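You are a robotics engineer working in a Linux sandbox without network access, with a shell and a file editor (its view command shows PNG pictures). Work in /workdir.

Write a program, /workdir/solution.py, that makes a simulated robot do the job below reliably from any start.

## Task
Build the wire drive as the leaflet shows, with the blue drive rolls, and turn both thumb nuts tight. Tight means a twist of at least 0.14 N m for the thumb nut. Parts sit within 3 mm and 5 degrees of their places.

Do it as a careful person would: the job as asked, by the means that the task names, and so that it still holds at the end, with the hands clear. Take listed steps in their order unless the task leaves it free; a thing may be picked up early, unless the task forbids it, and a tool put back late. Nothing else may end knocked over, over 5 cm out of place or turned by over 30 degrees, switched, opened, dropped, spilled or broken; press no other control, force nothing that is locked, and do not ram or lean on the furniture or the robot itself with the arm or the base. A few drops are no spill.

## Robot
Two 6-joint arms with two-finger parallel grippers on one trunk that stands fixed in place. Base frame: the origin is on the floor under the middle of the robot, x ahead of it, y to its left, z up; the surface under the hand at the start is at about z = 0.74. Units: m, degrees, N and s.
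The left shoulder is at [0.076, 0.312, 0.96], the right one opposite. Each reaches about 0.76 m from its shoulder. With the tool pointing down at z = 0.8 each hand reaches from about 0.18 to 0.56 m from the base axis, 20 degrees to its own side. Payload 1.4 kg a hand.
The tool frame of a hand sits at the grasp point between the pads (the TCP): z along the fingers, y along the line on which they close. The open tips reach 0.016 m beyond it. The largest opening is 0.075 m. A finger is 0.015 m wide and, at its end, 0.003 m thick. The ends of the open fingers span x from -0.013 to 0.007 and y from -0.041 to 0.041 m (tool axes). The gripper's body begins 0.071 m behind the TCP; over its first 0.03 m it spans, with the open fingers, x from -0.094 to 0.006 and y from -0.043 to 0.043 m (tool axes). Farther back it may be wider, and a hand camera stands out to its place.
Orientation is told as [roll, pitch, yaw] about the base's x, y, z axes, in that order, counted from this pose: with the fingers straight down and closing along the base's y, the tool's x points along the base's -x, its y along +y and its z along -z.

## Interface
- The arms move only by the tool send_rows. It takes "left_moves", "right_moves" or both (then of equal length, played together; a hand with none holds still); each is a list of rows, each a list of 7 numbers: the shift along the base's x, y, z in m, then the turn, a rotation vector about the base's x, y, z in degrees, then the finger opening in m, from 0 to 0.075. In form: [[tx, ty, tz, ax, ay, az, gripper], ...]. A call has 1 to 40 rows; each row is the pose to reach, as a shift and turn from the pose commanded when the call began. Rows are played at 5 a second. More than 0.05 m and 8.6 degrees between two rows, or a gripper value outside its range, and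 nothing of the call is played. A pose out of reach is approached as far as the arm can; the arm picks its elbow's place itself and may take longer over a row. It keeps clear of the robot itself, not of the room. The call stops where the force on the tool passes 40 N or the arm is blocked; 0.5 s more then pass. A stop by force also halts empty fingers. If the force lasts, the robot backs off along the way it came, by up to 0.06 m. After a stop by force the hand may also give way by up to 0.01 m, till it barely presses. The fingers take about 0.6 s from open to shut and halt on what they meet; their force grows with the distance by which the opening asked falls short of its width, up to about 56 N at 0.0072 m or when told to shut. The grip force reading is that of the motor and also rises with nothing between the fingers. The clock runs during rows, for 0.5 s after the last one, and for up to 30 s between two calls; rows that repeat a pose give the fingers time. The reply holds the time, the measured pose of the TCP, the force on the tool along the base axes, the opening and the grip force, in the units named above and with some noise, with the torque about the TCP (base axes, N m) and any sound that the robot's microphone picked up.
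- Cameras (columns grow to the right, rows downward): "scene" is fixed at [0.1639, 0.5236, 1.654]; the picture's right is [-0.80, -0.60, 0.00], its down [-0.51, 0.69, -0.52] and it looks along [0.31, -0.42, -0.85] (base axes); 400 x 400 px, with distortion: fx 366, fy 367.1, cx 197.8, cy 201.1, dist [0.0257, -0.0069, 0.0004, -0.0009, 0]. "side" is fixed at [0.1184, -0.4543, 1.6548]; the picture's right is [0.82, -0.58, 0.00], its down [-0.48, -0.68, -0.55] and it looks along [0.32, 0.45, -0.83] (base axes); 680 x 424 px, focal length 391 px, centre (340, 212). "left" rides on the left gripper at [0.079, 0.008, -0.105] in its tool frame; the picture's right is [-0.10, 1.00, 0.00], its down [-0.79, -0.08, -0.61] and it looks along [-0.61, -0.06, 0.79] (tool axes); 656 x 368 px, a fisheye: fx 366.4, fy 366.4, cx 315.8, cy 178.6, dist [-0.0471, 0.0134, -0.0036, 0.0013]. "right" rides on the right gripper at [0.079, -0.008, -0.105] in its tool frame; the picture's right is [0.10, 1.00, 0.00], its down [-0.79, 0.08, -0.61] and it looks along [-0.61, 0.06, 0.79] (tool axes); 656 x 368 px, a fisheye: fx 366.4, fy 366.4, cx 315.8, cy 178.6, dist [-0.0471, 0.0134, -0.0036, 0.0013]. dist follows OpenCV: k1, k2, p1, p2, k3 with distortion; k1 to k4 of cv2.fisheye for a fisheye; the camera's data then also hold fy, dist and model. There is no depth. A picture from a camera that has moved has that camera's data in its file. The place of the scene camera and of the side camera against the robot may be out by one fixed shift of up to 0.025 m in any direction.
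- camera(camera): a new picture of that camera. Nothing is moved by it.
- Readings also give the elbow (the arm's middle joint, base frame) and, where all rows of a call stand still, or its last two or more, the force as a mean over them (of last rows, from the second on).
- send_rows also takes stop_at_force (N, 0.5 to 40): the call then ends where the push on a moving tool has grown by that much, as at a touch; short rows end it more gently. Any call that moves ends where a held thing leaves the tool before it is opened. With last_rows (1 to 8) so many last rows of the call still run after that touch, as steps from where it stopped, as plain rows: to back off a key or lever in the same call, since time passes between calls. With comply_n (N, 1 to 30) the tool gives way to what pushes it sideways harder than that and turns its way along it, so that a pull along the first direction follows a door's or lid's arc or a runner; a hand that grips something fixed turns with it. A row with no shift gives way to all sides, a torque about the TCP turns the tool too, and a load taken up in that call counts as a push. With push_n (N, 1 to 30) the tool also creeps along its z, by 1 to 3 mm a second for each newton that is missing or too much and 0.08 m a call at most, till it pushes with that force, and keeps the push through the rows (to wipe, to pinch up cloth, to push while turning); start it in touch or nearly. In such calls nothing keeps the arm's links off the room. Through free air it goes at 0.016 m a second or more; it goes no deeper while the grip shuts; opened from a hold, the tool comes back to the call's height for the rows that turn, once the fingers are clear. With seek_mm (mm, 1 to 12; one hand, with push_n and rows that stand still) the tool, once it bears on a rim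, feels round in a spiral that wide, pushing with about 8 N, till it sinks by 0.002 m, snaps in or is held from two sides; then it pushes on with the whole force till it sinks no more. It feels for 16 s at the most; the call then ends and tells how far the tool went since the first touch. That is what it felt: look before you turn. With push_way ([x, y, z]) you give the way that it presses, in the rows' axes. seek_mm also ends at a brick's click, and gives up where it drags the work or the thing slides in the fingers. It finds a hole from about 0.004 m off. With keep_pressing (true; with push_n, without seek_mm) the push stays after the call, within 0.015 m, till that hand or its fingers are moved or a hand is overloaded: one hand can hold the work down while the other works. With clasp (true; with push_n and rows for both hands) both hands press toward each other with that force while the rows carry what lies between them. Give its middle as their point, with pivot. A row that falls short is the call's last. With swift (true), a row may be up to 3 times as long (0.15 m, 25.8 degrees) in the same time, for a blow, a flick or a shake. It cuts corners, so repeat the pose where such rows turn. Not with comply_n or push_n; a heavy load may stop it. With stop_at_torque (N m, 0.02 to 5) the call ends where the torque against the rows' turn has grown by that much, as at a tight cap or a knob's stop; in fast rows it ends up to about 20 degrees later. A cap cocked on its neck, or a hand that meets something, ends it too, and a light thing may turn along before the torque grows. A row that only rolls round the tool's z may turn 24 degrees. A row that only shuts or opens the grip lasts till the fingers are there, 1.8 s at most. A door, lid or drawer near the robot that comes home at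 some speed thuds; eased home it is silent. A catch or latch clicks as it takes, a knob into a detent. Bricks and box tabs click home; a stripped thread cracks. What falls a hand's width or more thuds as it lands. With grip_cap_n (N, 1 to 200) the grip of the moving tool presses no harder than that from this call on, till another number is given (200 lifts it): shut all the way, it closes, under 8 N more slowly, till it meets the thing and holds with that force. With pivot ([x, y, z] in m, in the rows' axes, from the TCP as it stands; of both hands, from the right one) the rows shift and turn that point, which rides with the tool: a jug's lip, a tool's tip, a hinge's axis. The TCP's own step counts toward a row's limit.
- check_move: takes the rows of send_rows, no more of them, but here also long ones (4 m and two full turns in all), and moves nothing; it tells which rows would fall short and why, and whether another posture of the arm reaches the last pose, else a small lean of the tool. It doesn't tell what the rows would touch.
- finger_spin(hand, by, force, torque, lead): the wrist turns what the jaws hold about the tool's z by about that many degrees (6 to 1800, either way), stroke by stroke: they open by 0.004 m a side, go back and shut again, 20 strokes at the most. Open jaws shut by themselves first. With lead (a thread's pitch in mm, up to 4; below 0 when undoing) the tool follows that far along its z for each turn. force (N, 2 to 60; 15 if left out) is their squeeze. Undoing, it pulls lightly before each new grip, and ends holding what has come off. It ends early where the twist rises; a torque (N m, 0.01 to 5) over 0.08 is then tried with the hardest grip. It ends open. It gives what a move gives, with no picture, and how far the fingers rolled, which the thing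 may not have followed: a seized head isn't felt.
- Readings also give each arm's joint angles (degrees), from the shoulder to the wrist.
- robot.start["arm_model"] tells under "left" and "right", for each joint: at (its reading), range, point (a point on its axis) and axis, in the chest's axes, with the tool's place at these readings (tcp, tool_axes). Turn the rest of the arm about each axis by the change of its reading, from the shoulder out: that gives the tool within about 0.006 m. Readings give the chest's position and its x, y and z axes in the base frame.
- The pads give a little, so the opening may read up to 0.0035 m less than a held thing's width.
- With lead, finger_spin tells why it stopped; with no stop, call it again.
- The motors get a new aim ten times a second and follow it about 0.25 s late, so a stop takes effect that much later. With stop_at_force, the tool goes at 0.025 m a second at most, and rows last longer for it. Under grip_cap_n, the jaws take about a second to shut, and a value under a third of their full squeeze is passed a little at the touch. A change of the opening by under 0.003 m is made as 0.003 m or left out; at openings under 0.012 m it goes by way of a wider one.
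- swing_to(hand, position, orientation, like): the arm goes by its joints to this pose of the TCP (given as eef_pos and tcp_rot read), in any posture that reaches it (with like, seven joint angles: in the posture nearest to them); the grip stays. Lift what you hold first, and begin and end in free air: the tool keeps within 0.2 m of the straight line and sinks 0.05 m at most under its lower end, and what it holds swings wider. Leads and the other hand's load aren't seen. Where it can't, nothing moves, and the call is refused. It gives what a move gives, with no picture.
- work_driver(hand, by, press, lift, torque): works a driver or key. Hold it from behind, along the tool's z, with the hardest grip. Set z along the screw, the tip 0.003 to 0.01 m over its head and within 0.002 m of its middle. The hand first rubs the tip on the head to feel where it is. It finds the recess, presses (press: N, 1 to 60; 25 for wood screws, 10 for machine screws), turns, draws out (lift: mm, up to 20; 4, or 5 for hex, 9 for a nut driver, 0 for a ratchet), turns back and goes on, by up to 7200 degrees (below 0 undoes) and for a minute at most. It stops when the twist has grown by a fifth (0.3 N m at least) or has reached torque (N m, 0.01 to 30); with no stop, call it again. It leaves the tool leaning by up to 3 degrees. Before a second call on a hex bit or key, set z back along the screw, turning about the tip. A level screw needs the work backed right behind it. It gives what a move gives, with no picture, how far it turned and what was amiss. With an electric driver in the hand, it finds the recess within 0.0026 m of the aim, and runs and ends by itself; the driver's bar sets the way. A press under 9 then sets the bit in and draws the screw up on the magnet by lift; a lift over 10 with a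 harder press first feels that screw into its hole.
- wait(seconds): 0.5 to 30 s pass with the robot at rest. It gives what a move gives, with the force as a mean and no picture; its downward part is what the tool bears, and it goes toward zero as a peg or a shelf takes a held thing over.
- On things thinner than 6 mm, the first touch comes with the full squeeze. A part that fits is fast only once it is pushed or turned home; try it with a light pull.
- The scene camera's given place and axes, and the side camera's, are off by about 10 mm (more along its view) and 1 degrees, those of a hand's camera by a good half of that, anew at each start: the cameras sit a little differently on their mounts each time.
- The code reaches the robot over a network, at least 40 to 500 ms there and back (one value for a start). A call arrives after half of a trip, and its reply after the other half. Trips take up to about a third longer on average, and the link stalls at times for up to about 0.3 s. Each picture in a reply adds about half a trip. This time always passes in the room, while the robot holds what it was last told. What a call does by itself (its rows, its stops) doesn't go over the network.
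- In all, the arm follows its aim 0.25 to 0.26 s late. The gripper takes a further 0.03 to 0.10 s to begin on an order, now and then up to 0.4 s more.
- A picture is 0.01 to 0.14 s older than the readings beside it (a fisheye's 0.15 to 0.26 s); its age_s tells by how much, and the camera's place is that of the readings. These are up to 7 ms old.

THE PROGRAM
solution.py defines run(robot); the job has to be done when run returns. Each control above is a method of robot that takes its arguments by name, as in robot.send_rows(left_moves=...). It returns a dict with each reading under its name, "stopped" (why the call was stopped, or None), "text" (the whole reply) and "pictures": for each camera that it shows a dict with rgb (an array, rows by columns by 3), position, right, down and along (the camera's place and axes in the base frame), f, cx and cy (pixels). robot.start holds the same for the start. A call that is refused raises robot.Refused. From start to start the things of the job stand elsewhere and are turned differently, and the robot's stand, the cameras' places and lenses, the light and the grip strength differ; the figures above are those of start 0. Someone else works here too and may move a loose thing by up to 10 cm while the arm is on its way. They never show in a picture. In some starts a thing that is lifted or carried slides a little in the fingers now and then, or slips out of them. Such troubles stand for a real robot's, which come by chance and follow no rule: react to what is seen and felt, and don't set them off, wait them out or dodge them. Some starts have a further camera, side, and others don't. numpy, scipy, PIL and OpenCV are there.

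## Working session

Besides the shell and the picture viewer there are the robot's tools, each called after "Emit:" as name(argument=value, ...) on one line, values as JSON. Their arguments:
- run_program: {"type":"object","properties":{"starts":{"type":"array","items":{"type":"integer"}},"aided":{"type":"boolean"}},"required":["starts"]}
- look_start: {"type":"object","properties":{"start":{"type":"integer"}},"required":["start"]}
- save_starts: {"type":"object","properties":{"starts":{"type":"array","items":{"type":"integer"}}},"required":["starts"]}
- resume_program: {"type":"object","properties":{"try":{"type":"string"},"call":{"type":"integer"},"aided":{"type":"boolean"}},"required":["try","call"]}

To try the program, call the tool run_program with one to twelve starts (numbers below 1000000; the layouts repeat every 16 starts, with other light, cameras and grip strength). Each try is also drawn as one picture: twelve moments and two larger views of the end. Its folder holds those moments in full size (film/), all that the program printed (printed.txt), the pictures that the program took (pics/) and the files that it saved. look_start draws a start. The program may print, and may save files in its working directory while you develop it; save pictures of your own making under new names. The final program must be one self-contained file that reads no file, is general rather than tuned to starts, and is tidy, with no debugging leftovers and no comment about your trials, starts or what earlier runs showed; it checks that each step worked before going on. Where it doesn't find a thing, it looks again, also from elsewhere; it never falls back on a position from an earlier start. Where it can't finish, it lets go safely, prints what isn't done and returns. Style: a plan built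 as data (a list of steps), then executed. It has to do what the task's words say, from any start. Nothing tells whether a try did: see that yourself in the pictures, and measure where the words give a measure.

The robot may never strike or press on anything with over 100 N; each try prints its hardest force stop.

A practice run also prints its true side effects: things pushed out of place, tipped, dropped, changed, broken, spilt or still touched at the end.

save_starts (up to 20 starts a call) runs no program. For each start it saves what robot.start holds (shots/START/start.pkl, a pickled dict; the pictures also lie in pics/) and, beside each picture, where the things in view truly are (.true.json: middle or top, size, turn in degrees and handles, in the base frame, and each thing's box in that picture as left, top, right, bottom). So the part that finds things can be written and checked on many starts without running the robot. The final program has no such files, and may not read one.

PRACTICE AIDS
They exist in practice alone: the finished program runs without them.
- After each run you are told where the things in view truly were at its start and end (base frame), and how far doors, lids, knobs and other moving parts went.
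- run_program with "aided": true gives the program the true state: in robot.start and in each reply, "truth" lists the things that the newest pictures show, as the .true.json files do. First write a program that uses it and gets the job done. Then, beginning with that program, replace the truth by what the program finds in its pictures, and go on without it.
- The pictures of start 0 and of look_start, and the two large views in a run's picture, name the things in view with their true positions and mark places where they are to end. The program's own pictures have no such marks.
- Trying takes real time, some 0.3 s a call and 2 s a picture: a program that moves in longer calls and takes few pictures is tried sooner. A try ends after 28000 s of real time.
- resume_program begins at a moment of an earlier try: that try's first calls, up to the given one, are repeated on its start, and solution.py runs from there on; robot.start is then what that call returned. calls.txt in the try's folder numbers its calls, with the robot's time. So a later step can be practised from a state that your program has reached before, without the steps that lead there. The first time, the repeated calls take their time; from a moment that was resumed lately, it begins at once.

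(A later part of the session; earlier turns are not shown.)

```bash
cd /workdir; cat runs/029_start48/out.txt | cut -c1-200
```

```text
[3 6s] first 0.51 [495.81  49.22 787.5 ] -89.02 1.92
[5 10s] calibrate left 0.55 [ 2.98 -1.21 -0.36 -0.33  0.08 -0.42]
[7 14s] calibrate left 0.59 [-2.62  2.82  1.08 -0.01 -0.35  0.33]
[9 17s] calibrate left 0.52 [-0.57 -0.37  3.27  0.63 -0.2   0.38]
[11 20s] calibrate left 0.55 [0.2  0.9  0.29 0.32 0.51 0.08]
[13 24s] calibrate left 0.56 [-1.2   1.56  2.31  0.59  0.3  -0.22]
[24 42s] calibrate right 0.61 [10.55 -9.22 -5.09 -0.65 -1.53  1.83]
[26 46s] calibrate right 0.64 [ 1.73  1.58 -0.17 -0.15  0.3  -0.22]
[28 50s] calibrate right 0.58 [-0.1   0.07  0.64  0.14 -0.01  0.01]
[30 53s] calibrate right 0.61 [ 1.71  1.09  1.3   0.33 -0.12  0.1 ]
[32 56s] calibrate right 0.59 [ 3.08  1.91 -0.32  0.02  0.11 -0.1 ]
[38 66s] found thumb nut 0.73 [453.14 -92.97 740.65] 0.00
[38 66s] found yellow drive roll 0.70 [ 464.86 -213.47  739.49] -0.39
[38 66s] found middle guide 0.68 [462.73 179.94 739.85] -99.18
[38 66s] found blue drive roll 0.67 [ 547.6  -279.45  740.13] 0.15
[38 66s] found blue drive roll 0.66 [381.07 -60.99 740.34] -0.16
[38 66s] found inlet guide 0.65 [444.54 285.93 740.39] -114.45
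[38 66s] found thumb nut 0.65 [ 405.76 -289.22  740.06] -0.37
[38 66s] found yellow drive roll 0.64 [ 541.41 -137.68  739.21] -0.06
[38 66s] found small gear 0.62 [497.56 260.93 739.65] 2.23
[38 66s] found large gear 0.62 [385.74 250.61 739.11] 3.90
[38 66s] found left pressure arm 0.55 [615.64 375.28 738.45] -101.35
[38 66s] found tensioner 0.55 [ 626.59 -188.32  740.95] -124.29
[38 66s] found tensioner 0.54 [ 620.47 -125.04  739.94] -61.56
[38 66s] found large gear 0.50 [394.71 336.54 738.56] -3.34
[38 66s] found right pressure arm 0.50 [628.04 186.47 740.49] -108.99
[38 66s] STOCK 18 views; plate [504.29  53.21 790.41] -90.39 leaflet [734.42  96.43 740.85] -93.45 bare 151 lost [] res [0.79 0.63 0.52 0.14 0.1  0.15]
[38 66s] WAY small gear [498. 261.] left 0.12 tilt 16 closing 345 9.8 
[41 79s] confirm small gear 1.00 0.86 [-2.  0.]
[41 79s] spot small gear 30 0.59 [-2.81  1.12 -0.92  0.29  0.81  1.71]
[43 83s] spot small gear 0 0.55 [ 1.32  0.58  0.22 -0.06 -0.08  0.1 ]
[43 83s] at grasp [ 1.31 -1.04 -0.96]
[44 84s] closed 16.80 18
[46 89s] sight 0.50 [ 0.3  -0.24 -0.18 -0.03 -0.28 -0.66] slid 0.54 plate [ 0.26  0.84 -0.47]
[48 92s] sight 0.46 [-0.05  0.04  0.02 -0.02 -0.   -0.23] slid 0.50 plate [ 0.27  1.02 -0.31]
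[49 95s] felt from [-2.15  0.13 19.73]
[50 100s] felt to 0 14.50 [1.17 0.48 7.04]
[51 103s] lower [ 1.56  0.01 -0.62  0.07 -0.33  0.19]
[52 103s] sight 0.38 [ 0.02  0.1   0.06 -0.04 -0.07  0.72] slid 0.43 plate [-0.    1.27  0.09]
[52 103s] pushed [ 1.39 -0.2  -0.99  0.1  -0.43  0.89]
[56 108s] INSPECT small gear 0.45 [ 0.11  0.34 -0.36 -0.17 -0.38 77.52]
[56 108s] DONE 0 fit small gear real 165 cpu 16
[56 108s] WAY left large gear [386. 251.] left 0.20 tilt 16 closing 345 10.2 
[58 113s] confirm large gear 1.00 0.81 [ 0. -2.]
[58 113s] confirm large gear 1.00 0.80 [ 0. -2.]
[58 113s] spot large gear 30 0.61 [-2.51 -0.64  1.09 -0.04  0.32  0.42]
[60 118s] spot large gear 0 0.58 [-0.06 -0.16 -0.5  -0.07 -0.03  0.25]
[60 118s] at grasp [-1.8  -1.39 -0.93]
[61 119s] closed 20.70 21.30
[63 124s] sight 0.50 [ 0.65 -0.22 -0.2  -0.14 -0.37  0.07] slid 0.51 plate [ 1.58 -0.24  0.19]
[65 127s] sight 0.46 [ 0.08 -0.02 -0.11  0.11 -0.02  0.15] slid 0.46 plate [1.87 0.25 0.03]
[66 130s] felt from [-3.47  1.08 33.46]
[67 136s] felt to 0 28.10 [ 0.12  0.34 20.15]
[68 140s] lower [-0.34  1.79  0.31  0.31 -0.2   0.29]
[69 140s] sight 0.34 [-0.13  0.04  0.2  -0.02 -0.11  0.12] slid 0.36 plate [0.46 1.14 0.01]
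[69 140s] pushed [-0.09  0.37  0.51  0.38 -0.37  0.12]
[73 145s] INSPECT left large gear 0.34 [-0.37  0.1   0.85 -0.44  0.18 45.84]
[73 145s] DONE 1 fit left large gear real 215 cpu 21
[73 145s] WAY right large gear [395. 337.] left 0.24 tilt 16 closing 15 10.2 
[75 152s] confirm large gear 1.00 -0.72 [-32. -32.]
fit right large gear: something has been moved
[82 163s] found large gear 0.61 [364.73 401.82 740.05] -3.66
[82 163s] WAY right large gear [365. 402.] left 0.23 tilt 16 closing 15 10.2 
[85 172s] confirm large gear 1.00 0.78 [2. 0.]
[85 172s] spot large gear 30 0.62 [ 0.1  -0.12 -0.57 -0.08 -0.06 -0.58]
[87 176s] spot large gear 0 0.58 [ 0.03  1.   -0.22 -0.11 -0.12  0.12]
[87 176s] at grasp [-0.54  0.04  0.11]
[88 177s] closed 20.90 21.30
[90 184s] sight 0.46 [ 0.73  0.09 -0.28 -0.06 -0.61 -0.21] slid 0.48 plate [ 0.59  0.88 -0.12]
[92 186s] sight 0.48 [-0.    0.05 -0.08 -0.01  0.17  0.19] slid 0.50 plate [ 0.53  0.83 -0.33]
[93 190s] felt from [-5.3   0.16 30.72]
[94 195s] felt to 0 28.10 [ 0.01  1.17 17.84]
[95 199s] lower [ 0.61  0.99  0.69  0.26 -0.28 -0.27]
[96 199s] sight 0.38 [-0.2  -0.    0.18 -0.04  0.02 -0.1 ] slid 0.43 plate [0.41 1.99 0.03]
[96 199s] pushed [-0.34  0.07  0.47  0.27 -0.25 -0.42]
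[100 204s] INSPECT right large gear 0.37 [-0.15 -0.32  0.77  0.18 -0.2  43.8 ]
[100 204s] DONE 2 fit right large gear real 291 cpu 27
[100 204s] WAY left blue roll [381. -61.] left 1.13 tilt 16 closing 315 2.0 
[102 210s] confirm blue drive roll 1.00 0.48 [4. 0.]
[102 210s] spot blue drive roll 30 0.73 [ 3.7  -0.05 -1.24  0.11 -0.74  0.56]
[104 214s] spot blue drive roll 0 0.69 [ 0.98 -0.05  0.78 -0.14 -0.04  0.  ]
[104 214s] at grasp [-1.92 -1.62 -0.54]
[105 216s] closed 37.70 40
[107 220s] sight 0.68 [-0.3  -0.17  0.05 -0.16  0.1   0.  ] slid 0.68 plate [-0.91  1.61  0.56]
[109 223s] sight 0.68 [ 0.05 -0.03 -0.07  0.03 -0.   -0.  ] slid 0.68 plate [-0.83  1.61 -0.12]
[110 227s] felt from [-3.53 -1.81 16.9 ]
[111 232s] felt to 0 11.70 [0.7  0.11 5.51]
[112 235s] lower [ 1.13 -0.15 -1.04 -0.32 -0.38 -0.11]
[113 235s] sight 0.69 [-0.2   0.28  0.46 -0.21 -0.11  0.  ] slid 0.69 plate [-0.48  1.84 -0.24]
[113 235s] pushed [ 0.62  0.41 -0.44 -0.48 -0.5  -0.11]
[117 240s] INSPECT left blue roll 0.70 [-0.09  0.47 -0.59 -0.69 -0.32 75.73]
[117 240s] DONE 3 fit left blue roll real 346 cpu 31
[117 240s] WAY right blue roll [ 548. -279.] right 1.72 tilt 24 closing 0 2.0 
[120 250s] confirm blue drive roll 1.00 0.57 [0. 2.]
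[120 250s] spot blue drive roll 30 0.77 [ 1.68  2.91 -1.04  0.53 -0.26  0.66]
[122 254s] spot blue drive roll 0 0.68 [ 0.43 -1.62  0.64  0.01 -0.2  -0.  ]
[122 254s] at grasp [-0.93  1.28 -1.5 ]
[123 256s] closed 38.40 40
[125 262s] sight 0.57 [-0.35  0.06 -0.09 -0.24 -0.35 -0.  ] slid 0.58 plate [-1.82 -1.19 -0.22]
[127 264s] sight 0.57 [-0.58  0.06  0.33  0.05  0.37 -0.  ] slid 0.57 plate [-1.77 -1.54 -0.14]
[128 268s] felt from [-3.54  0.61 16.39]
[129 273s] felt to 0 11.70 [ 2.13  0.27 11.58]
[131 275s] sight 0.57 [ 0.11 -0.02 -0.12  0.04  0.65  0.  ] slid 0.57 plate [-0.61  0.04  0.42]
[132 279s] felt from [-4.6  -0.58 13.14]
[133 284s] felt to 0 11.70 [-0.04  0.15  3.76]
[134 287s] lower [ 0.74 -0.74 -1.25 -0.18 -0.2  -0.1 ]
[135 287s] sight 0.56 [-0.16  0.06  0.1   0.09 -0.17  0.  ] slid 0.54 plate [-0.3   0.17 -0.28]
[135 287s] pushed [ 0.82 -0.52 -0.48 -0.18 -0.38  0.01]
[139 292s] INSPECT right blue roll 0.65 [ -0.12   0.68  -0.03   0.17  -0.28 165.61]
[139 292s] DONE 4 fit right blue roll real 413 cpu 35
[139 292s] WAY left thumb nut [453. -93.] left 1.55 tilt 24 closing 315 3.5 
[142 304s] confirm yellow drive roll 0.94 0.63 [-2. -2.]
[142 304s] confirm thumb nut 1.00 0.78 [ 2. -2.]
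[142 304s] spot thumb nut 30 0.49 [ 0.56 -0.49  0.44 -0.2  -0.12  0.  ]
[144 308s] spot thumb nut 0 0.46 [1.74 1.46 0.6  0.09 0.08 0.  ]
[144 308s] at grasp [-0.5  -0.97 -0.69]
[145 310s] closed 24.30 26
[147 314s] sight 0.44 [ 0.22 -0.29  0.17  0.23  0.3   0.  ] slid 0.44 plate [-3.    2.01  0.64]
[149 317s] sight 0.44 [-0.08  0.06  0.1  -0.11 -0.09 -0.  ] slid 0.44 plate [-3.15  2.18  0.44]
[150 320s] felt from [-1.64 -0.12 12.6 ]
[151 325s] felt to 0 7.80 [ 6.18 -0.45  9.37]
[153 330s] sight 0.43 [-0.01 -0.   -0.17  0.15  0.2   0.  ] slid 0.44 plate [-0.72  1.75  0.5 ]
[153 330s] pulled 14.16
[155 333s] sight 0.44 [ 0.08  0.   -0.05  0.08 -0.04  0.  ] slid 0.45 plate [-0.4   0.27  0.86]
[156 337s] felt from [-0.52  0.22  8.91]
[157 342s] felt to 0 7.80 [-0.53  0.54  8.05]
[159 346s] sight 0.43 [-0.13  0.14 -0.21 -0.09  0.1  -0.  ] slid 0.44 plate [0.08 1.05 0.81]
[159 346s] pulled 8.83
[162 351s] DONE 5 start left thumb nut real 492 cpu 39
[164 354s] INSPECT left thumb nut 0.45 [-0.24 -0.28  8.6  -0.2   0.05  0.  ]
[168 366s] stroke 2316.97 -79.63 True 25.20 [ 0.03 -0.14  0.02] [0.66 0.32 1.96]
[171 375s] stroke 2157.04 -79.93 True 24.80 [ 0.07 -0.08 -0.01] [0.65 0.91 0.47]
[174 383s] stroke 1997.49 -79.56 True 25.00 [ 0.07 -0.11  0.02] [0.87 0.6  1.86]
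[177 392s] stroke 1837.55 -79.94 True 25.00 [ 0.01 -0.05  0.01] [ 0.21 -0.28  2.3 ]
[180 401s] stroke 1677.62 -79.94 True 24.70 [ 0.01 -0.05 -0.04] [0.32 0.11 1.61]
[183 409s] stroke 1518.06 -79.56 True 24.80 [ 0.04 -0.01  0.01] [0.57 0.3  1.46]
[186 418s] stroke 1358.22 -79.84 True 25.00 [0.03 0.01 0.02] [0.62 0.52 0.9 ]
[189 427s] stroke 1198.77 -79.45 True 24.70 [-0.01 -0.12  0.07] [ 0.39  0.4  -0.54]
[192 435s] stroke 1038.94 -79.83 True 24.80 [ 0.1  -0.02  0.01] [0.94 0.49 2.18]
[195 444s] stroke 879.07 -79.87 True 25.00 [ 0.01 -0.01  0.03] [0.42 0.13 2.68]
[198 452s] stroke 719.07 -80.00 True 24.70 [ 0.15 -0.02 -0.01] [0.73 0.31 1.68]
[201 461s] stroke 559.15 -79.93 True 24.80 [-0.05 -0.03 -0.01] [ 0.24 -0.51  2.48]
[204 469s] stroke 399.35 -79.80 True 25.00 [0.04 0.02 0.03] [ 0.43 -0.06  2.66]
   !! 207 send_rows stopped in row 5 (left hand): the torque grew by the amount asked; the commanded pose is now the measured one []
[207 476s] stroke 379.35 60.04 False 24.70 [-0.18  0.01 -0.17] [-0.36  2.9   1.63]
[211 481s] tight 2.20 [-0.02 -0.09  0.14]
[212 482s] tight 2.37 [ 0.08 -0.01  0.17]
[213 483s] tight 2.67 [-0.04 -0.13  0.3 ]
[214 484s] tight 2.69 [-0.07 -0.19  0.32]
[215 485s] tight 3.34 [-0.11 -0.19  0.4 ]
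[216 486s] tight 4.66 [-0.07 -0.16  0.6 ]
[220 490s] INSPECT left thumb nut 0.50 [-0.13 -0.27  1.07 -0.25 -0.04  0.  ]
[220 490s] DONE 6 tighten left thumb nut real 676 cpu 40
[220 490s] WAY right thumb nut [ 406. -289.] right 1.49 tilt 24 closing 0 3.5 
[223 500s] confirm yellow drive roll 1.00 0.68 [2. 4.]
[223 500s] confirm thumb nut 1.00 0.74 [4. 4.]
[223 500s] spot thumb nut 30 0.54 [ 4.69  4.6   0.52  1.08 -0.97  1.19]
[225 504s] spot thumb nut 0 0.53 [-0.59 -0.95 -0.24 -0.    0.13 -0.  ]
[225 504s] at grasp [-5.92  3.54  0.44]
[227 508s] spot thumb nut 0 0.54 [-0.22 -0.45  0.03 -0.01  0.15 -0.  ]
[227 508s] at grasp [0.05 1.4  0.65]
[228 509s] closed 24.50 26
[230 514s] sight 0.52 [ 0.2   0.02 -0.11 -0.    0.56 -0.  ] slid 0.52 plate [-1.8  -1.59 -0.24]
[232 517s] sight 0.52 [ 0.   -0.02  0.02 -0.01 -0.03 -0.  ] slid 0.53 plate [-2.13 -1.76 -0.11]
[233 520s] felt from [ 0.07 -1.8  14.27]
[234 525s] felt to 0 7.80 [-0.48 -2.07  8.65]
[236 530s] sight 0.40 [-0.25  0.01 -0.04  0.05 -0.09  0.  ] slid 0.41 plate [-1.21  0.48  0.43]
[236 530s] pulled 8.84
[239 535s] DONE 7 start right thumb nut real 741 cpu 44
[242 543s] INSPECT right thumb nut 0.44 [-0.53 -0.37  9.01 -0.21 -0.08  0.  ]
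[246 555s] stroke 2434.71 -79.34 True 25.20 [ 0.04 -0.06 -0.01] [0.68 0.5  4.42]
[249 564s] stroke 2275.50 -79.21 True 24.80 [0.14 0.02 0.02] [1.22 1.01 1.78]
[252 574s] stroke 2116.23 -79.27 True 24.80 [ 0.04 -0.11  0.01] [ 0.96  0.5  -2.96]
[255 583s] stroke 1956.79 -79.45 True 25.00 [ 0.    0.04 -0.03] [0.58 0.43 3.7 ]
[258 591s] stroke 1797.51 -79.28 True 25.00 [0.13 0.05 0.02] [1.21 1.51 1.9 ]
[261 600s] stroke 1638.09 -79.42 True 24.70 [ 0.06 -0.13 -0.06] [0.99 1.02 1.62]
[264 609s] stroke 1478.85 -79.25 True 25.00 [ 0.06 -0.1   0.02] [1.   0.62 1.5 ]
[267 617s] stroke 1319.56 -79.29 True 25.00 [ 0.06 -0.01  0.03] [1.17 0.96 4.62]
[270 626s] stroke 1160.08 -79.48 True 24.70 [-0.11 -0.21 -0.02] [-0.01 -0.37  3.98]
[273 634s] stroke 1000.63 -79.46 True 24.80 [0.02 0.01 0.01] [0.66 0.75 3.74]
[276 643s] stroke 841.24 -79.39 True 25.00 [-0.04 -0.11  0.01] [0.47 0.64 3.73]
[279 652s] stroke 681.72 -79.52 True 24.50 [ 0.02 -0.01  0.01] [0.97 0.57 3.29]
[282 661s] stroke 522.40 -79.32 True 25.00 [0.11 0.   0.02] [0.87 0.83 1.47]
   !! 285 send_rows stopped in row 5 (left hand): the torque grew by the amount asked; the commanded pose is now the measured one []
[285 667s] stroke 493.44 51.05 False 24.80 [-0.09 -0.12 -0.11] [ 0.74  3.47 -1.09]
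[289 672s] tight 1.48 [-0.05 -0.07  0.16]
[290 673s] tight 1.75 [-0.09  0.    0.12]
[291 674s] tight 2.03 [-0.07 -0.08  0.2 ]
[292 675s] tight 1.91 [-0.12 -0.11  0.2 ]
[293 676s] tight 2.02 [-0.14 -0.07  0.25]
[294 677s] tight 2.08 [-0.06 -0.04  0.23]
[295 678s] tight 2.18 [-0.18 -0.04  0.22]
[296 679s] tight 3.13 [-0.04 -0.09  0.38]
[297 680s] tight 3.78 [-0.07  0.02  0.45]
[298 681s] tight 3.49 [-0.11  0.01  0.35]
[299 682s] tight 2.53 [-0.06  0.    0.29]
[300 683s] tight 2.73 [0.   0.06 0.31]
[301 684s] tight 3.38 [0.05 0.08 0.34]
[302 685s] tight 4.20 [-0.02  0.08  0.47]
[306 690s] INSPECT right thumb nut 0.51 [-0.61 -0.28  1.35 -0.25  0.08  0.  ]
[306 690s] DONE 8 tighten right thumb nut real 952 cpu 45
[306 690s] WAY middle guide [463. 180.] left 1.78 tilt 24 closing 0 20.0 
[308 695s] confirm middle guide 1.00 0.78 [-2. -4.]
[308 695s] spot middle guide 30 0.61 [ 2.96 -1.08 -0.75 -0.34 -0.67 -1.57]
[310 699s] spot middle guide 0 0.52 [ 1.76  0.02  0.05 -0.04 -0.12  0.24]
[310 699s] at grasp [-1.89 -2.09 -1.08]
[311 700s] closed 13.30 13.80
[313 705s] sight 0.36 [ 0.01  0.09  0.24  0.42 -0.36 -0.01] slid 0.40 plate [ 2.07 -0.07  0.12]
[315 707s] sight 0.39 [-0.61 -0.04  0.39 -0.21  1.07  0.01] slid 0.41 plate [2.2  0.31 0.22]
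[316 711s] felt from [-5.18 -1.66  9.15]
[317 716s] felt to 0 6.50 [ 3.65 -2.05  5.85]
[319 718s] sight 0.48 [ 0.8   0.16 -0.22 -0.11 -0.35  0.04] slid 0.49 plate [1.23 1.3  0.68]
[320 722s] felt from [-3.66 -1.07  7.69]
[321 727s] felt to 0 6.50 [ 0.77 -0.7   0.34]
[322 729s] lower [ 1.89  0.12 -0.54  0.39  0.04  0.19]
[323 729s] sight 0.43 [-0.55 -0.21  0.13  0.04 -0.29 -0.04] slid 0.55 SLID [-1.97 -0.01  0.92  0.03 -1.15 -0.  ] plate [1.59 0.97 0.1 ]
[323 729s] pushed [-0.44  0.42  0.96  0.41 -1.18  0.2 ]
[327 735s] INSPECT middle guide 0.56 [-0.04  0.07  0.35  0.17 -0.35 -0.06]
[327 735s] DONE 9 fit middle guide real 1023 cpu 49
[327 735s] WAY inlet guide [445. 286.] left 5.15 tilt 0 closing 0 25.0 
[329 739s] confirm inlet guide 1.00 0.87 [-2. -2.]
[329 739s] spot inlet guide 30 0.54 [ 2.   -0.96 -1.31 -0.28 -0.23 -0.83]
[331 743s] spot inlet guide 0 0.50 [ 0.43  0.56 -0.31  0.16  0.    0.81]
[331 743s] at grasp [-1.45  2.34 -4.01]
[333 747s] spot inlet guide 0 0.48 [ 0.47 -0.28 -0.46 -0.   -0.01 -1.  ]
[333 747s] at grasp [-0.34  0.6  -1.72]
[335 751s] spot inlet guide 0 0.50 [ 0.08  0.3   0.15  0.14 -0.03  0.59]
[335 751s] at grasp [-0.29 -0.67  0.46]
[336 753s] closed 15.00 15.50
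[338 758s] sight 0.50 [ 0.03  0.04  0.62  0.15 -0.43 -0.06] slid 0.50 plate [ 1.74 -0.13 -0.96]
[340 760s] sight 0.50 [-0.07  0.06 -0.01 -0.01  0.13  0.03] slid 0.50 plate [ 1.71  0.15 -1.4 ]
[341 764s] felt from [-2.87  0.55 11.88]
[342 769s] felt to 0 6.50 [0.67 0.99 3.15]
[344 771s] sight 0.53 [-0.05  0.14  0.05  0.25  0.01  0.04] slid 0.53 plate [ 0.64  0.37 -0.61]
[345 775s] felt from [-1.42  1.21 13.49]
[346 780s] felt to 0 6.50 [1.07 0.2  1.29]
[347 782s] lower [ 0.41  1.04  0.11  0.33 -0.19  0.03]
[348 782s] sight 0.48 [-0.07 -0.05 -0.03 -0.06  0.13 -0.03] slid 0.49 plate [ 0.84  1.   -0.9 ]
[348 782s] pushed [ 0.13  0.38  0.51  0.25  0.06 -0.01]
[352 788s] INSPECT inlet guide 0.58 [ 0.31  0.11  0.47 -0.16 -0.17 -1.39]
[352 788s] DONE 10 fit inlet guide real 1098 cpu 53
[352 788s] WAY left pressure arm [616. 375.] left 1.06 tilt 24 closing 90 30.0 
[354 793s] confirm left pressure arm 0.84 0.68 [2. 0.]
[354 793s] spot left pressure arm 30 0.57 [-1.53  0.5   0.47  0.25  0.01  0.03]
[356 797s] spot left pressure arm 0 0.54 [ 0.79  1.03  0.44  0.01 -0.41 -0.23]
[356 797s] at grasp [2.97 2.43 0.17]
[358 801s] spot left pressure arm 0 0.57 [-0.27 -0.13  0.5   0.07 -0.4  -0.02]
[358 801s] at grasp [ 1.27  1.15 -2.14]
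[360 805s] spot left pressure arm 0 0.53 [ 0.36 -0.09 -0.22  0.04 -0.47 -0.06]
[360 805s] at grasp [-1.21  0.22 -1.89]
[362 810s] closed 23.50 23.70
[364 816s] sight 0.56 [ 0.49 -0.02  0.01  0.03 -0.21 -0.01] slid 0.56 plate [-1.17  0.3   0.09]
[366 819s] sight 0.57 [-0.01 -0.13  0.11 -0.02  0.01  0.01] slid 0.57 plate [-1.46  0.56  0.26]
[367 823s] felt from [-6.89 -1.51 31.28]
[368 828s] felt to 0 28.90 [ 2.26 -2.38 29.9 ]
[370 830s] sight 0.57 [ 0.02  0.01  0.02  0.04 -0.03 -0.01] slid 0.57 plate [-2.21  0.95  0.33]
[371 834s] felt from [-6.1  -1.09 30.27]
[372 840s] felt to 0 28.90 [ 0.55  0.08 18.74]
[373 844s] lower [ 0.62  0.5  -0.48 -0.08 -0.03  0.27]
[374 846s] lower [ 0.62 -0.02 -0.06 -0.11 -0.13 -0.08]
[375 846s] sight 0.51 [-0.01  0.17  0.15  0.3  -0.09 -0.18] slid 0.51 plate [-1.43  0.28  0.56]
[375 846s] pushed [-0.25  0.81 -0.07  0.29 -0.28 -0.16]
[379 852s] INSPECT left pressure arm 0.57 [-0.07  0.35  0.04 -0.05 -0.59  0.24]
[379 852s] DONE 11 fit left pressure arm real 1180 cpu 59
[379 852s] WAY right pressure arm [628. 186.] left 1.54 tilt 32 closing 90 30.0 
[381 856s] confirm right pressure arm 0.71 0.50 [0. 2.]
[381 856s] spot right pressure arm 30 0.54 [-3.23 -2.42 -0.57 -0.43  0.29  0.56]
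[383 860s] spot right pressure arm 0 0.57 [ 0.89  1.25  0.29 -0.02 -0.08 -0.63]
[383 860s] at grasp [-1.22  0.11 -3.92]
[385 864s] spot right pressure arm 0 0.56 [ 0.17  0.19  0.06  0.03 -0.11 -0.08]
[385 864s] at grasp [-0.6   0.76 -0.9 ]
[386 865s] closed 23.10 23.70
[388 870s] sight 0.53 [-0.01  0.01  0.05 -0.05 -0.14  0.05] slid 0.53 plate [-1.54  0.56  1.21]
[390 874s] sight 0.55 [-0.01  0.02  0.03  0.04  0.01  0.01] slid 0.55 plate [-1.52  1.07  1.  ]
[391 878s] felt from [-5.06 -1.98 29.69]
[392 884s] felt to 0 28.90 [-0.03  1.25 14.73]
[393 887s] lower [ 0.11  0.67 -0.79  0.01 -0.04  0.21]
[394 889s] lower [-1.75  1.67 -0.81  0.16  0.09  0.89]
[395 889s] sight 0.48 [ 0.02  0.1   0.04  0.21 -0.02  0.11] slid 0.49 plate [-0.3   0.65  0.81]
[395 889s] pushed [-2.92  2.18 -0.88  0.06  0.29  0.96]
[399 895s] INSPECT right pressure arm 0.53 [-0.06  0.31 -0.12 -0.11 -0.09  0.39]
[399 895s] DONE 12 fit right pressure arm real 1239 cpu 65
[399 895s] WAY left tensioner [ 627. -188.] right 3.11 tilt 32 closing 135 11.0 RELAY [401. -71.]
[402 914s] confirm tensioner 1.00 0.64 [-2.  4.]
[402 914s] confirm tensioner 0.99 0.57 [2. 4.]
[402 914s] spot tensioner 30 0.59 [-2.12 -4.35  0.36 -0.64  0.54  0.35]
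[404 918s] spot tensioner 0 0.60 [ 1.01  1.37 -0.34 -0.44  0.   -0.27]
[404 918s] at grasp [-5.33  1.97 -2.25]
[406 922s] spot tensioner 0 0.58 [ 0.56  0.34  0.06 -0.47 -0.    0.06]
[406 922s] at grasp [-2.28  0.81  0.66]
[408 926s] spot tensioner 0 0.61 [-0.3  -0.58 -0.14 -0.41 -0.04  0.16]
[408 926s] at grasp [1.13 0.01 2.28]
[410 931s] closed 15.60 16.20
[412 937s] sight 0.50 [-0.2   0.12  0.64 -0.56 -0.16  0.02] slid 0.50 plate [-0.55  0.63 -0.98]
[414 944s] lower [-2.67  2.   -0.33  0.35  0.63  0.02]
[417 948s] WAY left tensioner [404. -70.] left 3.05 tilt 24 closing 90 15.7 
[420 962s] confirm tensioner 1.00 0.63 [2. 0.]
[420 962s] spot tensioner 30 0.55 [-1.79 -0.29  1.14  0.06  0.3  -0.11]
[422 966s] spot tensioner 0 0.50 [ 0.04  0.46  0.17  0.02 -0.02  0.19]
[422 966s] at grasp [-3.78 -0.67 -1.44]
[424 970s] spot tensioner 0 0.48 [-0.77  0.05 -0.41 -0.03  0.01  0.09]
[424 970s] at grasp [ 0.69 -0.89  0.41]
[425 971s] closed 16.00 16.20
[427 977s] sight 0.52 [-0.22  0.23  0.39 -0.29  0.1  -0.26] slid 0.52 plate [-3.76  1.4  -0.11]
[429 980s] sight 0.50 [-0.06  0.11 -0.06  0.08  0.12  0.1 ] slid 0.50 plate [-3.44  1.5   0.  ]
[430 984s] felt from [-4.26 -1.2  25.12]
[431 989s] felt to 0 21.00 [-0.91 -0.66 12.07]
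[432 992s] lower [ 0.49 -0.84  0.71 -0.14 -0.13 -0.13]
[433 992s] sight 0.35 [ 0.25 -0.08  0.02 -0.21 -0.23  0.39] slid 0.35 plate [-2.77  1.54 -0.13]
[433 992s] pushed [ 0.03 -1.11  0.92 -0.37 -0.31  0.38]
[437 998s] INSPECT left tensioner 0.46 [-0.15 -0.13  0.25  0.01 -0.27 -0.05]
[437 998s] DONE 13 fit left tensioner real 1370 cpu 85
[437 998s] WAY right tensioner [ 620. -125.] right 2.84 tilt 32 closing 90 15.7 
[440 1008s] confirm tensioner 0.99 0.57 [4. 6.]
[440 1008s] spot tensioner 30 0.52 [-3.13  1.93  0.72  0.29  0.43 -0.31]
[442 1012s] spot tensioner 0 0.56 [ 1.75 -0.44 -0.03 -0.42  0.02  0.06]
[442 1012s] at grasp [-4.34  1.35 -1.82]
[444 1017s] spot tensioner 0 0.58 [ 0.01  0.02  0.72 -0.45  0.05  0.06]
[444 1017s] at grasp [ 1.7  -0.76  2.45]
[446 1021s] spot tensioner 0 0.55 [ 0.76 -0.36  0.06 -0.38 -0.   -0.03]
[446 1021s] at grasp [-0.61 -0.31  0.2 ]
[447 1022s] closed 15.80 16.20
[449 1027s] sight 0.57 [ 0.05 -0.12 -0.06 -0.71 -0.02  0.19] slid 0.57 plate [-1.62  1.13  0.33]
[451 1030s] sight 0.56 [-0.06 -0.12  0.02 -0.11  0.07 -0.01] slid 0.57 plate [-2.16  0.5   0.52]
[452 1034s] felt from [-4.36 -0.94 22.88]
[453 1039s] felt to 0 21.00 [-1.11 -0.4  13.48]
[454 1043s] lower [ 0.97 -0.34  0.24  0.11 -0.46  0.25]
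[455 1043s] sight 0.41 [-0.03  0.03 -0.2  -0.21 -0.07  0.18] slid 0.41 plate [-1.33  1.59  0.11]
[455 1043s] pushed [ 0.06 -1.19  0.5  -0.3  -0.63  0.59]
[459 1048s] INSPECT right tensioner 0.47 [ 0.05 -0.21  0.17 -0.   -0.09  0.11]
[459 1048s] DONE 14 fit right tensioner real 1454 cpu 91
The wire drive is built.
```

```bash
cd /workdir; cat runs/029_start56/out.txt | cut -c1-220; echo ======; grep -n -v -E "sight|spot|felt|lower|pushed|confirm|closed|at grasp|stroke|calibrate" runs/029_start50/out.txt | cut -c1-220
```

```text
[3 6s] first 0.54 [ 393.27 -321.27  790.9 ] -137.39 2.03
[5 8s] calibrate right 0.54 [ 1.25  3.48  0.86  0.13  0.13 -0.27]
[7 13s] calibrate right 0.58 [-0.41 -1.08 -0.62 -0.63 -0.31 -0.09]
[9 16s] calibrate right 0.57 [-2.23 -1.08 -0.64 -0.25  0.41 -0.14]
[11 20s] calibrate right 0.57 [-1.31 -0.9   1.17  0.08  0.07  0.17]
[13 24s] calibrate right 0.56 [-0.47  0.56  1.03  0.19  0.29  0.22]
[26 49s] calibrate left 0.59 [-13.82   1.46  -6.77  -1.19   1.04   0.43]
[28 52s] calibrate left 0.56 [-3.41  0.41 -1.45 -0.16  0.16  0.16]
[30 55s] calibrate left 0.55 [ 0.76 -1.43 -0.05 -0.07  0.21 -0.03]
[32 58s] calibrate left 0.57 [-2.46  0.61  1.13  0.05  0.45  0.16]
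[34 62s] calibrate left 0.60 [-0.83 -0.48  1.97  0.12  0.01 -0.1 ]
[34 62s] found thumb nut 0.74 [ 249.53 -413.6   740.16] -0.28
[34 62s] found blue drive roll 0.71 [ 234.   -330.05  740.24] -0.09
[34 62s] found middle guide 0.67 [ 503.26 -269.39  739.69] -134.43
[34 62s] found blue drive roll 0.66 [ 210.21 -618.96  739.12] -0.03
[34 62s] found inlet guide 0.66 [ 494.2  -187.69  739.42] -115.50
[34 62s] found yellow drive roll 0.62 [ 275.14 -482.37  739.33] -0.00
[34 62s] found large gear 0.61 [ 390.04 -114.06  740.36] 2.65
[34 62s] found yellow drive roll 0.59 [ 169.62 -481.23  739.92] 0.36
[34 62s] found small gear 0.57 [ 444.91 -151.44  738.85] 2.54
[34 62s] found large gear 0.57 [ 573.74 -107.59  738.7 ] -1.64
[34 62s] found tensioner 0.54 [ 331.92 -556.81  741.08] -160.55
[34 62s] found right pressure arm 0.52 [ 633.1  -244.38  736.92] -136.10
[34 62s] found tensioner 0.51 [ 328.26 -434.62  740.12] -153.07
[34 62s] found left pressure arm 0.50 [ 647.81 -173.32  737.7 ] -134.84
[34 62s] found thumb nut 0.06 [ 448.06 -404.18  741.47] 0.07
[34 62s] STOCK 16 views; plate [ 384.84 -323.92  789.89] -135.38 leaflet [ 562.28 -388.81  740.09] -138.19 bare 115 lost ['thumb nut'] res [0.88 0.6  0.4  0.14 0.15 0.13]
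[37 75s] found thumb nut -0.06 [ 430.54 -393.84  736.99] -0.05
[43 89s] found thumb nut -0.05 [ 123.27 -196.7   741.07] -0.96
[55 112s] found thumb nut 0.02 [ 442.09 -405.74  739.25] -0.75
[71 141s] found thumb nut -0.03 [ 442.09 -405.74  739.25] -0.75
fit small gear: a thumb nut was not found
[73 147s] found thumb nut -0.04 [ 431.75 -394.31  737.51] 0.08
[79 161s] found thumb nut -0.02 [ 435.91 -400.99  739.62] -0.20
[91 184s] found thumb nut -0.00 [ 441.67 -407.44  739.14] -0.75
[107 214s] found thumb nut -0.00 [ 441.67 -407.44  739.14] -0.75
fit small gear: a thumb nut was not found
[109 219s] found thumb nut 0.01 [ 431.45 -394.86  737.45] 0.08
[115 232s] found thumb nut -0.03 [ 430.92 -395.18  736.86] 0.17
[127 256s] found thumb nut 0.01 [ 442.38 -407.48  739.33] -0.75
[143 285s] found thumb nut 0.01 [ 442.38 -407.48  739.33] -0.75
fit small gear: a thumb nut was not found
[145 290s] found thumb nut -0.01 [ 431.2  -395.06  736.17] 0.05
[151 304s] found thumb nut -0.00 [ 430.19 -395.64  736.41] 0.05
[163 327s] found thumb nut 0.00 [ 440.61 -407.7   738.01] -0.85
[181 358s] found thumb nut 0.00 [ 440.61 -407.7   738.01] -0.85
fit small gear: a thumb nut was not found
[183 363s] found thumb nut -0.02 [ 429.2  -397.32  735.9 ] -0.06
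[189 377s] found thumb nut -0.03 [ 435.58 -398.57  740.27] -0.11
[201 400s] found thumb nut -0.01 [ 439.26 -406.91  737.84] -0.85
[217 428s] found thumb nut -0.01 [ 439.26 -406.91  737.84] -0.85
fit small gear: a thumb nut was not found
[219 433s] found thumb nut -0.03 [ 430.18 -395.87  735.7 ] -0.06
[225 447s] found thumb nut -0.04 [ 432.36 -400.67  738.15] -0.36
[237 470s] found thumb nut -0.02 [ 440.85 -405.63  738.99] -0.75
[255 501s] found thumb nut 0.01 [ 430.93 -396.41  737.  ] -0.05
fit small gear: a thumb nut was not found
[257 506s] found thumb nut -0.03 [ 430.39 -395.68  736.96] -0.04
[263 520s] found thumb nut -0.03 [ 434.91 -400.24  741.73] -0.25
[275 544s] found thumb nut -0.03 [ 434.91 -400.24  741.73] -0.25
[293 575s] found thumb nut -0.01 [ 430.13 -395.68  736.49] 0.06
fit small gear: a thumb nut was not found
Stopped: gave up after 7 tries
Not done: fit small gear, fit left large gear, fit right large gear, fit left blue roll, fit right blue roll, start left thumb nut, tighten left thumb nut, start right thumb nut, tighten right thumb nut, fit middle guide
======
1:[2 4s] first 0.54 [514.57  53.79 805.97] -89.46 4.38
12:[37 64s] found thumb nut 0.75 [ 615.88 -188.02  739.83] -0.20
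13:[37 64s] found thumb nut 0.73 [ 420.1  -338.7   738.69] -0.37
14:[37 64s] found yellow drive roll 0.73 [ 532.33 -145.4   739.43] -0.11
15:[37 64s] found blue drive roll 0.72 [ 445.94 -158.11  739.86] -0.00
16:[37 64s] found middle guide 0.71 [545.64 229.31 739.88] -78.01
17:[37 64s] found left pressure arm 0.66 [560.92 341.47 738.21] -93.39
18:[37 64s] found yellow drive roll 0.66 [ 457.69 -221.83  739.38] -0.13
19:[37 64s] found blue drive roll 0.65 [ 587.58 -328.77  739.98] -0.00
20:[37 64s] found inlet guide 0.65 [457.22 274.9  741.4 ] -114.91
21:[37 64s] found large gear 0.59 [411.39 366.93 739.75] -0.92
22:[37 64s] found small gear 0.56 [441.54 173.82 740.39] -5.87
23:[37 64s] found large gear 0.54 [370.96 300.73 738.72] 3.45
24:[37 64s] found right pressure arm 0.52 [653.16 147.91 740.26] -123.52
25:[37 64s] found tensioner 0.52 [ 659.39 -191.52  740.98] -126.31
26:[37 64s] found tensioner 0.50 [592.44 -72.56 741.1 ] -71.08
27:[37 64s] STOCK 18 views; plate [498.16  44.96 790.35] -90.66 leaflet [754.16  17.17 739.94] -91.28 bare 163 lost [] res [0.43 0.47 0.58 0.09 0.11 0.11]
28:[37 64s] WAY small gear [442. 174.] left 0.10 tilt 16 closing 345 9.8 
43:[55 107s] INSPECT small gear 0.49 [ -0.     0.16  -0.16   0.06  -0.34 104.06]
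44:[55 107s] DONE 0 fit small gear real 161 cpu 16
45:[55 107s] WAY left large gear [411. 367.] left 0.18 tilt 16 closing 15 10.2 
61:[74 150s] INSPECT left large gear 0.40 [-0.18  0.04  0.46 -0.4   0.15 50.41]
62:[74 150s] DONE 1 fit left large gear real 218 cpu 21
63:[74 150s] WAY right large gear [371. 301.] left 0.20 tilt 16 closing 0 10.2 
76:[91 189s] INSPECT right large gear 0.40 [-0.1  -0.27  0.89 -0.41 -0.62 78.96]
77:[91 189s] DONE 2 fit right large gear real 268 cpu 25
78:[91 189s] WAY left blue roll [ 446. -158.] right 1.83 tilt 24 closing 30 2.0 
92:[109 231s] INSPECT left blue roll 0.70 [ -0.46  -0.34  -0.61   0.42  -0.14 105.41]
93:[109 231s] DONE 3 fit left blue roll real 329 cpu 30
94:[109 231s] WAY right blue roll [ 588. -329.] right 1.76 tilt 24 closing 0 2.0 
110:[130 279s] INSPECT right blue roll 0.65 [ -0.45   0.5    0.09  -0.17  -0.15 165.9 ]
111:[130 279s] DONE 4 fit right blue roll real 396 cpu 33
112:[130 279s] WAY left thumb nut [ 420. -339.] right 1.89 tilt 24 closing 0 3.5 
126:[145 317s] pulled 8.87
127:[148 322s] DONE 5 start left thumb nut real 451 cpu 37
128:[151 331s] INSPECT left thumb nut 0.43 [-0.26 -0.29  8.71  0.03  0.04  0.  ]
142:   !! 194 send_rows stopped in row 6 (left hand): the torque grew by the amount asked; the commanded pose is now the measured one []
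144:[198 472s] tight 1.92 [ 0.03 -0.08  0.19]
145:[199 473s] tight 2.29 [-0.07 -0.19  0.23]
146:[200 474s] tight 2.10 [0.13 0.08 0.23]
147:[201 475s] tight 2.57 [ 0.   -0.09  0.25]
148:[202 476s] tight 2.47 [ 0.13 -0.24  0.26]
149:[203 477s] tight 4.64 [-0.06 -0.26  0.68]
150:[204 478s] tight 6.04 [ 0.01 -0.06  0.87]
151:[208 483s] INSPECT left thumb nut 0.52 [-0.22 -0.48  1.3  -0.23  0.03  0.  ]
152:[208 483s] DONE 6 tighten left thumb nut real 640 cpu 38
153:[208 483s] WAY right thumb nut [ 616. -188.] right 1.89 tilt 24 closing 15 3.5 
170:[226 528s] pulled 8.39
171:[229 533s] DONE 7 start right thumb nut real 713 cpu 41
172:[232 542s] INSPECT right thumb nut 0.49 [-0.5  -0.23  8.82 -0.31  0.07  0.  ]
186:   !! 275 send_rows stopped in row 5 (left hand): the torque grew by the amount asked; the commanded pose is now the measured one []
188:[279 683s] tight 1.62 [0.08 0.   0.11]
189:[280 684s] tight 2.06 [-0.19  0.05  0.21]
190:[281 685s] tight 2.24 [-0.19  0.02  0.24]
191:[282 686s] tight 2.48 [-0.14  0.03  0.3 ]
192:[283 687s] tight 2.29 [-0.09 -0.01  0.24]
193:[284 688s] tight 3.27 [0.09 0.06 0.47]
194:[285 689s] tight 5.34 [ 0.07 -0.13  0.79]
195:[289 693s] INSPECT right thumb nut 0.49 [-0.4  -0.35  1.26 -0.42  0.16  0.  ]
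196:[289 693s] DONE 8 tighten right thumb nut real 929 cpu 42
197:[289 693s] WAY middle guide [546. 229.] left 1.60 tilt 24 closing 0 20.0 
214:[310 736s] INSPECT middle guide 0.66 [ 0.03 -0.22  0.43 -0.13 -0.12 -0.23]
215:[310 736s] DONE 9 fit middle guide real 993 cpu 45
216:[310 736s] WAY inlet guide [457. 275.] left 4.85 tilt 0 closing 0 25.0 
229:[327 770s] INSPECT inlet guide 0.59 [ 0.01 -0.11 -0.16  0.27 -0.25 -0.45]
230:[327 770s] DONE 10 fit inlet guide real 1042 cpu 48
231:[327 770s] WAY left pressure arm [561. 341.] left 0.60 tilt 24 closing 90 30.0 
245:[345 811s] INSPECT left pressure arm 0.63 [-0.14  0.15 -0.01 -0.13 -0.27  0.09]
246:[345 811s] DONE 11 fit left pressure arm real 1098 cpu 53
247:[345 811s] WAY right pressure arm [653. 148.] left 1.66 tilt 32 closing 90 30.0 
261:[363 851s] INSPECT right pressure arm 0.55 [ 0.18  0.26 -0.12 -0.1   0.02  0.39]
262:[363 851s] DONE 12 fit right pressure arm real 1151 cpu 58
263:[363 851s] WAY left tensioner [592. -73.] right 3.62 tilt 32 closing 90 11.0 RELAY [353. 137.]
275:[381 903s] WAY left tensioner [353. 136.] left 3.38 tilt 24 closing 90 15.7 
290:[401 952s] INSPECT left tensioner 0.49 [-0.03 -0.37  0.75 -0.08  0.   -0.2 ]
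291:[401 952s] DONE 13 fit left tensioner real 1278 cpu 75
292:[401 952s] WAY right tensioner [ 659. -192.] right 2.56 tilt 40 closing 135 11.0 RELAY [ 469. -139.]
302:[416 993s] WAY right tensioner [ 482. -134.] right 1.99 tilt 24 closing 90 15.7 
305:fit right tensioner: something has been moved
306:[422 1005s] found tensioner 0.23 [ 495.96 -130.75  739.83] -80.81
307:[430 1022s] found tensioner 0.22 [ 495.96 -130.7   739.84] -80.87
308:[444 1048s] found tensioner 0.20 [ 488.98 -133.59  736.72] -76.54
309:[468 1086s] found tensioner 0.19 [ 488.85 -134.43  738.01] -76.79
310:fit right tensioner: a tensioner was not found
311:[472 1094s] found tensioner 0.21 [ 496.54 -132.3   738.52] -80.61
312:[480 1111s] found tensioner 0.21 [ 489.22 -134.27  736.56] -78.86
313:[494 1137s] found tensioner 0.15 [ 494.51 -134.88  739.79] -77.10
314:[518 1175s] found tensioner 0.19 [ 488.4  -133.63  738.27] -74.14
315:fit right tensioner: a tensioner was not found
316:[522 1184s] found tensioner 0.23 [ 496.75 -131.52  739.55] -81.19
317:[530 1202s] found tensioner 0.21 [ 495.97 -132.29  739.52] -79.18
318:[544 1227s] found tensioner 0.18 [ 495.64 -133.12  739.66] -78.47
319:[568 1265s] found tensioner 0.21 [ 488.26 -132.33  738.07] -74.01
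320:fit right tensioner: a tensioner was not found
321:[572 1273s] found tensioner 0.23 [ 496.34 -131.38  739.52] -81.26
322:[580 1291s] found tensioner 0.24 [ 495.19 -131.77  740.87] -81.32
323:[594 1315s] found tensioner 0.22 [ 495.19 -131.77  740.87] -81.32
324:[618 1353s] found tensioner 0.20 [ 488.53 -133.82  737.66] -76.85
325:fit right tensioner: a tensioner was not found
326:[622 1361s] found tensioner 0.20 [ 491.28 -133.28  736.85] -78.18
327:[630 1379s] found tensioner 0.23 [ 490.66 -133.93  736.49] -78.75
328:[644 1404s] found tensioner 0.16 [ 494.26 -132.68  739.59] -77.69
329:[668 1442s] found tensioner 0.19 [ 488.55 -132.69  739.34] -73.87
330:fit right tensioner: a tensioner was not found
331:[672 1450s] found tensioner 0.23 [ 496.07 -130.5   739.63] -81.20
332:[680 1468s] found tensioner 0.22 [ 490.76 -133.97  736.57] -78.61
333:[694 1493s] found tensioner 0.23 [ 490.75 -133.97  736.57] -78.61
334:[718 1530s] found tensioner 0.21 [ 489.37 -133.58  738.75] -71.65
335:fit right tensioner: a tensioner was not found
336:Stopped: gave up after 7 tries
337:Not done: fit right tensioner
```

```bash
cd /workdir; sed -n 290,306p runs/029_start50/out.txt | cut -c1-200; ls runs/029_start50/s4*; grep -n -v -E "sight|spot|felt|lower|pushed|confirm|closed|at grasp|stroke|calibrate|found|DONE" runs/029_start52/out.txt | cut -c1-200
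```

```text
[401 952s] INSPECT left tensioner 0.49 [-0.03 -0.37  0.75 -0.08  0.   -0.2 ]
[401 952s] DONE 13 fit left tensioner real 1278 cpu 75
[401 952s] WAY right tensioner [ 659. -192.] right 2.56 tilt 40 closing 135 11.0 RELAY [ 469. -139.]
[404 966s] confirm tensioner 1.00 0.63 [-2.  6.]
[404 966s] spot tensioner 30 0.59 [-3.95 -5.5   0.2  -0.62  0.55  0.48]
[406 970s] spot tensioner 0 0.59 [ 0.9   1.15 -0.22 -0.49 -0.01 -0.04]
[406 970s] at grasp [-3.23  0.48 -0.79]
[408 974s] spot tensioner 0 0.59 [ 0.3   0.52  0.28 -0.41 -0.05 -0.15]
[408 974s] at grasp [ 0.88 -0.26  1.57]
[409 976s] closed 15.70 16.20
[411 980s] sight 0.52 [-0.09  0.08  0.02 -0.73 -0.21 -0.07] slid 0.51 plate [-0.99 -0.66 -1.18]
[413 988s] lower [-2.68 14.1   8.4   2.88  1.05  0.06]
[416 993s] WAY right tensioner [ 482. -134.] right 1.99 tilt 24 closing 90 15.7 
[418 999s] confirm yellow drive roll 0.95 0.49 [0. 0.]
[418 999s] confirm tensioner 1.00 0.52 [20.  4.]
fit right tensioner: something has been moved
[422 1005s] found tensioner 0.23 [ 495.96 -130.75  739.83] -80.81
runs/029_start50/s401_check.jpg
runs/029_start50/s404_spot.jpg
runs/029_start50/s406_spot.jpg
runs/029_start50/s408_spot.jpg
runs/029_start50/s411_sight.jpg
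1:[3 7s] first 0.55 [494.76 -50.17 785.66] -89.15 0.86
27:[36 67s] STOCK 17 views; plate [496.85 -47.61 790.05] -89.83 leaflet [720.25  -4.13 739.52] -76.35 bare 151 lost [] res [0.69 0.83 0.6  0.14 0.12 0.17]
28:[36 67s] WAY small gear [424. 124.] left 0.49 tilt 16 closing 330 9.8 
45:[55 112s] INSPECT small gear 0.52 [  0.25   0.1   -0.22  -0.    -0.53 105.1 ]
47:[55 112s] WAY left large gear [334.  58.] right 0.26 tilt 16 closing 45 10.2 
60:[73 157s] INSPECT left large gear 0.42 [ 0.35 -0.23  0.81  0.32  0.59 93.55]
62:[73 157s] WAY right large gear [424. 259.] left 0.74 tilt 24 closing 0 10.2 
75:[91 200s] INSPECT right large gear 0.45 [-0.1  -0.2   0.44 -0.06 -0.23 44.66]
77:[91 200s] WAY left blue roll [ 404. -236.] right 1.16 tilt 16 closing 15 2.0 
94:[113 255s] INSPECT left blue roll 0.73 [ -0.31   0.8   -0.5   -0.08  -0.11 105.61]
96:[113 255s] WAY right blue roll [ 542. -400.] right 1.24 tilt 16 closing 345 2.0 
114:[136 307s] INSPECT right blue roll 0.69 [-0.29  0.34 -0.3  -0.38 -0.17 90.41]
116:[136 307s] WAY left thumb nut [ 352. -330.] right 1.24 tilt 16 closing 0 3.5 
128:[149 341s] pulled 8.71
130:[154 349s] INSPECT left thumb nut 0.42 [ 0.38 -0.33  8.56 -0.23 -0.32 -0.  ]
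144:   !! 197 send_rows stopped in row 6 (right hand): the torque grew by the amount asked; the commanded pose is now the measured one []
146:[201 482s] tight 2.20 [0.08 0.02 0.18]
147:[202 483s] tight 2.62 [ 0.04 -0.17  0.2 ]
148:[203 484s] tight 2.49 [0.   0.07 0.19]
149:[204 485s] tight 3.06 [ 0.07 -0.1   0.28]
150:[205 486s] tight 3.18 [ 0.01 -0.21  0.25]
151:[206 487s] tight 3.30 [ 0.09 -0.04  0.36]
152:[207 488s] tight 3.32 [-0.06 -0.09  0.3 ]
153:[208 489s] tight 3.94 [ 0.05 -0.01  0.46]
154:[209 490s] tight 4.61 [ 0.   -0.01  0.53]
155:[213 495s] INSPECT left thumb nut 0.46 [ 0.36 -0.28  1.37 -0.33 -0.42 -0.  ]
157:[213 495s] WAY right thumb nut [ 623. -346.] right 1.70 tilt 24 closing 0 3.5 
169:[226 528s] pulled 14.51
174:[232 545s] pulled 8.53
176:[237 553s] INSPECT right thumb nut 0.43 [-0.11 -0.36  8.31 -0.5   0.02 -0.  ]
190:   !! 280 send_rows stopped in row 5 (right hand): the torque grew by the amount asked; the commanded pose is now the measured one []
192:[284 690s] tight 1.67 [ 0.01 -0.01  0.17]
193:[285 691s] tight 1.89 [-0.02 -0.02  0.21]
194:[286 692s] tight 2.16 [-0.04  0.02  0.21]
195:[287 694s] tight 2.26 [-0.1   0.04  0.19]
196:[288 694s] tight 2.25 [-0.07 -0.03  0.28]
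197:[289 696s] tight 2.72 [-0.02 -0.13  0.35]
198:[290 697s] tight 4.19 [ 0.07 -0.16  0.56]
199:[291 698s] tight 5.13 [ 0.02 -0.12  0.73]
200:[295 702s] INSPECT right thumb nut 0.46 [ 0.15 -0.49  1.34 -0.23 -0.35 -0.  ]
202:[295 702s] WAY middle guide [456.  71.] right 2.08 tilt 24 closing 180 20.0 
217:[314 741s] INSPECT middle guide 0.62 [ 0.07  0.37  0.45  0.14 -1.02  1.48]
219:[314 741s] WAY inlet guide [522. 205.] left 3.96 tilt 16 closing 0 20.0 
230:fit inlet guide: the fingers did not get the inlet guide
232:[332 785s] WAY inlet guide [522. 205.] left 3.98 tilt 16 closing 0 20.0 
250:[354 834s] INSPECT inlet guide 0.63 [-0.49  0.29  0.79  0.48 -0.19 -0.37]
252:[354 834s] WAY left pressure arm [576. 309.] left 1.37 tilt 32 closing 90 30.0 
268:[374 883s] INSPECT left pressure arm 0.58 [ 0.18  0.58 -0.02  0.51 -0.2   0.24]
270:[374 883s] WAY right pressure arm [601. 160.] left 3.58 tilt 46 closing 90 30.0 
283:[392 928s] INSPECT right pressure arm 0.54 [ 0.24  0.51  0.05  0.34  0.08 -0.35]
285:[392 928s] WAY left tensioner [ 609. -247.] right 4.14 tilt 24 closing 90 15.7 
301:[412 980s] INSPECT left tensioner 0.51 [-0.12 -0.27  0.36  0.09 -0.29  0.32]
303:[412 980s] WAY right tensioner [ 723. -255.] right 5.53 tilt 46 closing 90 15.7 
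316:[429 1020s] INSPECT right tensioner 0.48 [ 0.09 -0.25  0.44 -0.27 -0.33 -0.51]
318:The wire drive is built.
```

```bash
cd /workdir; python3 -c "
import cv2,glob,numpy as np
fs=sorted(glob.glob('runs/029_start50/s4*'))[-6:]
print(fs)
ims=[cv2.resize(cv2.imread(f),None,fx=0.6,fy=0.6,interpolation=cv2.INTER_AREA) for f in fs]
cv2.imwrite('v/a.png',np.vstack([np.hstack(ims[i:i+2]) for i in range(0,6,2)]))
"; ls runs/029_start50/pics | sed -n 200,215p; cat runs/029_start50/printed.txt | tail -30
```

```text
['runs/029_start50/s401_check.jpg', 'runs/029_start50/s404_spot.jpg', 'runs/029_start50/s406_spot.jpg', 'runs/029_start50/s408_spot.jpg', 'runs/029_start50/s411_sight.jpg']
420_right.png
422_right.json
422_right.png
426_right.json
426_right.png
435_left.json
435_left.png
437_left.json
437_left.png
439_left.json
439_left.png
442_left.json
442_left.png
444_left.json
444_left.png
449_left.jsonTraceback (most recent call last):
  File "<string>", line 6, in <module>
    cv2.imwrite('v/a.png',np.vstack([np.hstack(ims[i:i+2]) for i in range(0,6,2)]))
                          ~~~~~~~~~^^^^^^^^^^^^^^^^^^^^^^^^^^^^^^^^^^^^^^^^^^^^^^^
    return _nx.concatenate(arrs, 0, dtype=dtype, casting=casting)
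           ~~~~~~~~~~~~~~~^^^^^^^^^^^^^^^^^^^^^^^^^^^^^^^^^^^^^^^
ValueError: all the input array dimensions except for the concatenation axis must match exactly, but along dimension 1, the array at index 0 has size 1574 and the array at index 2 has size 787
```

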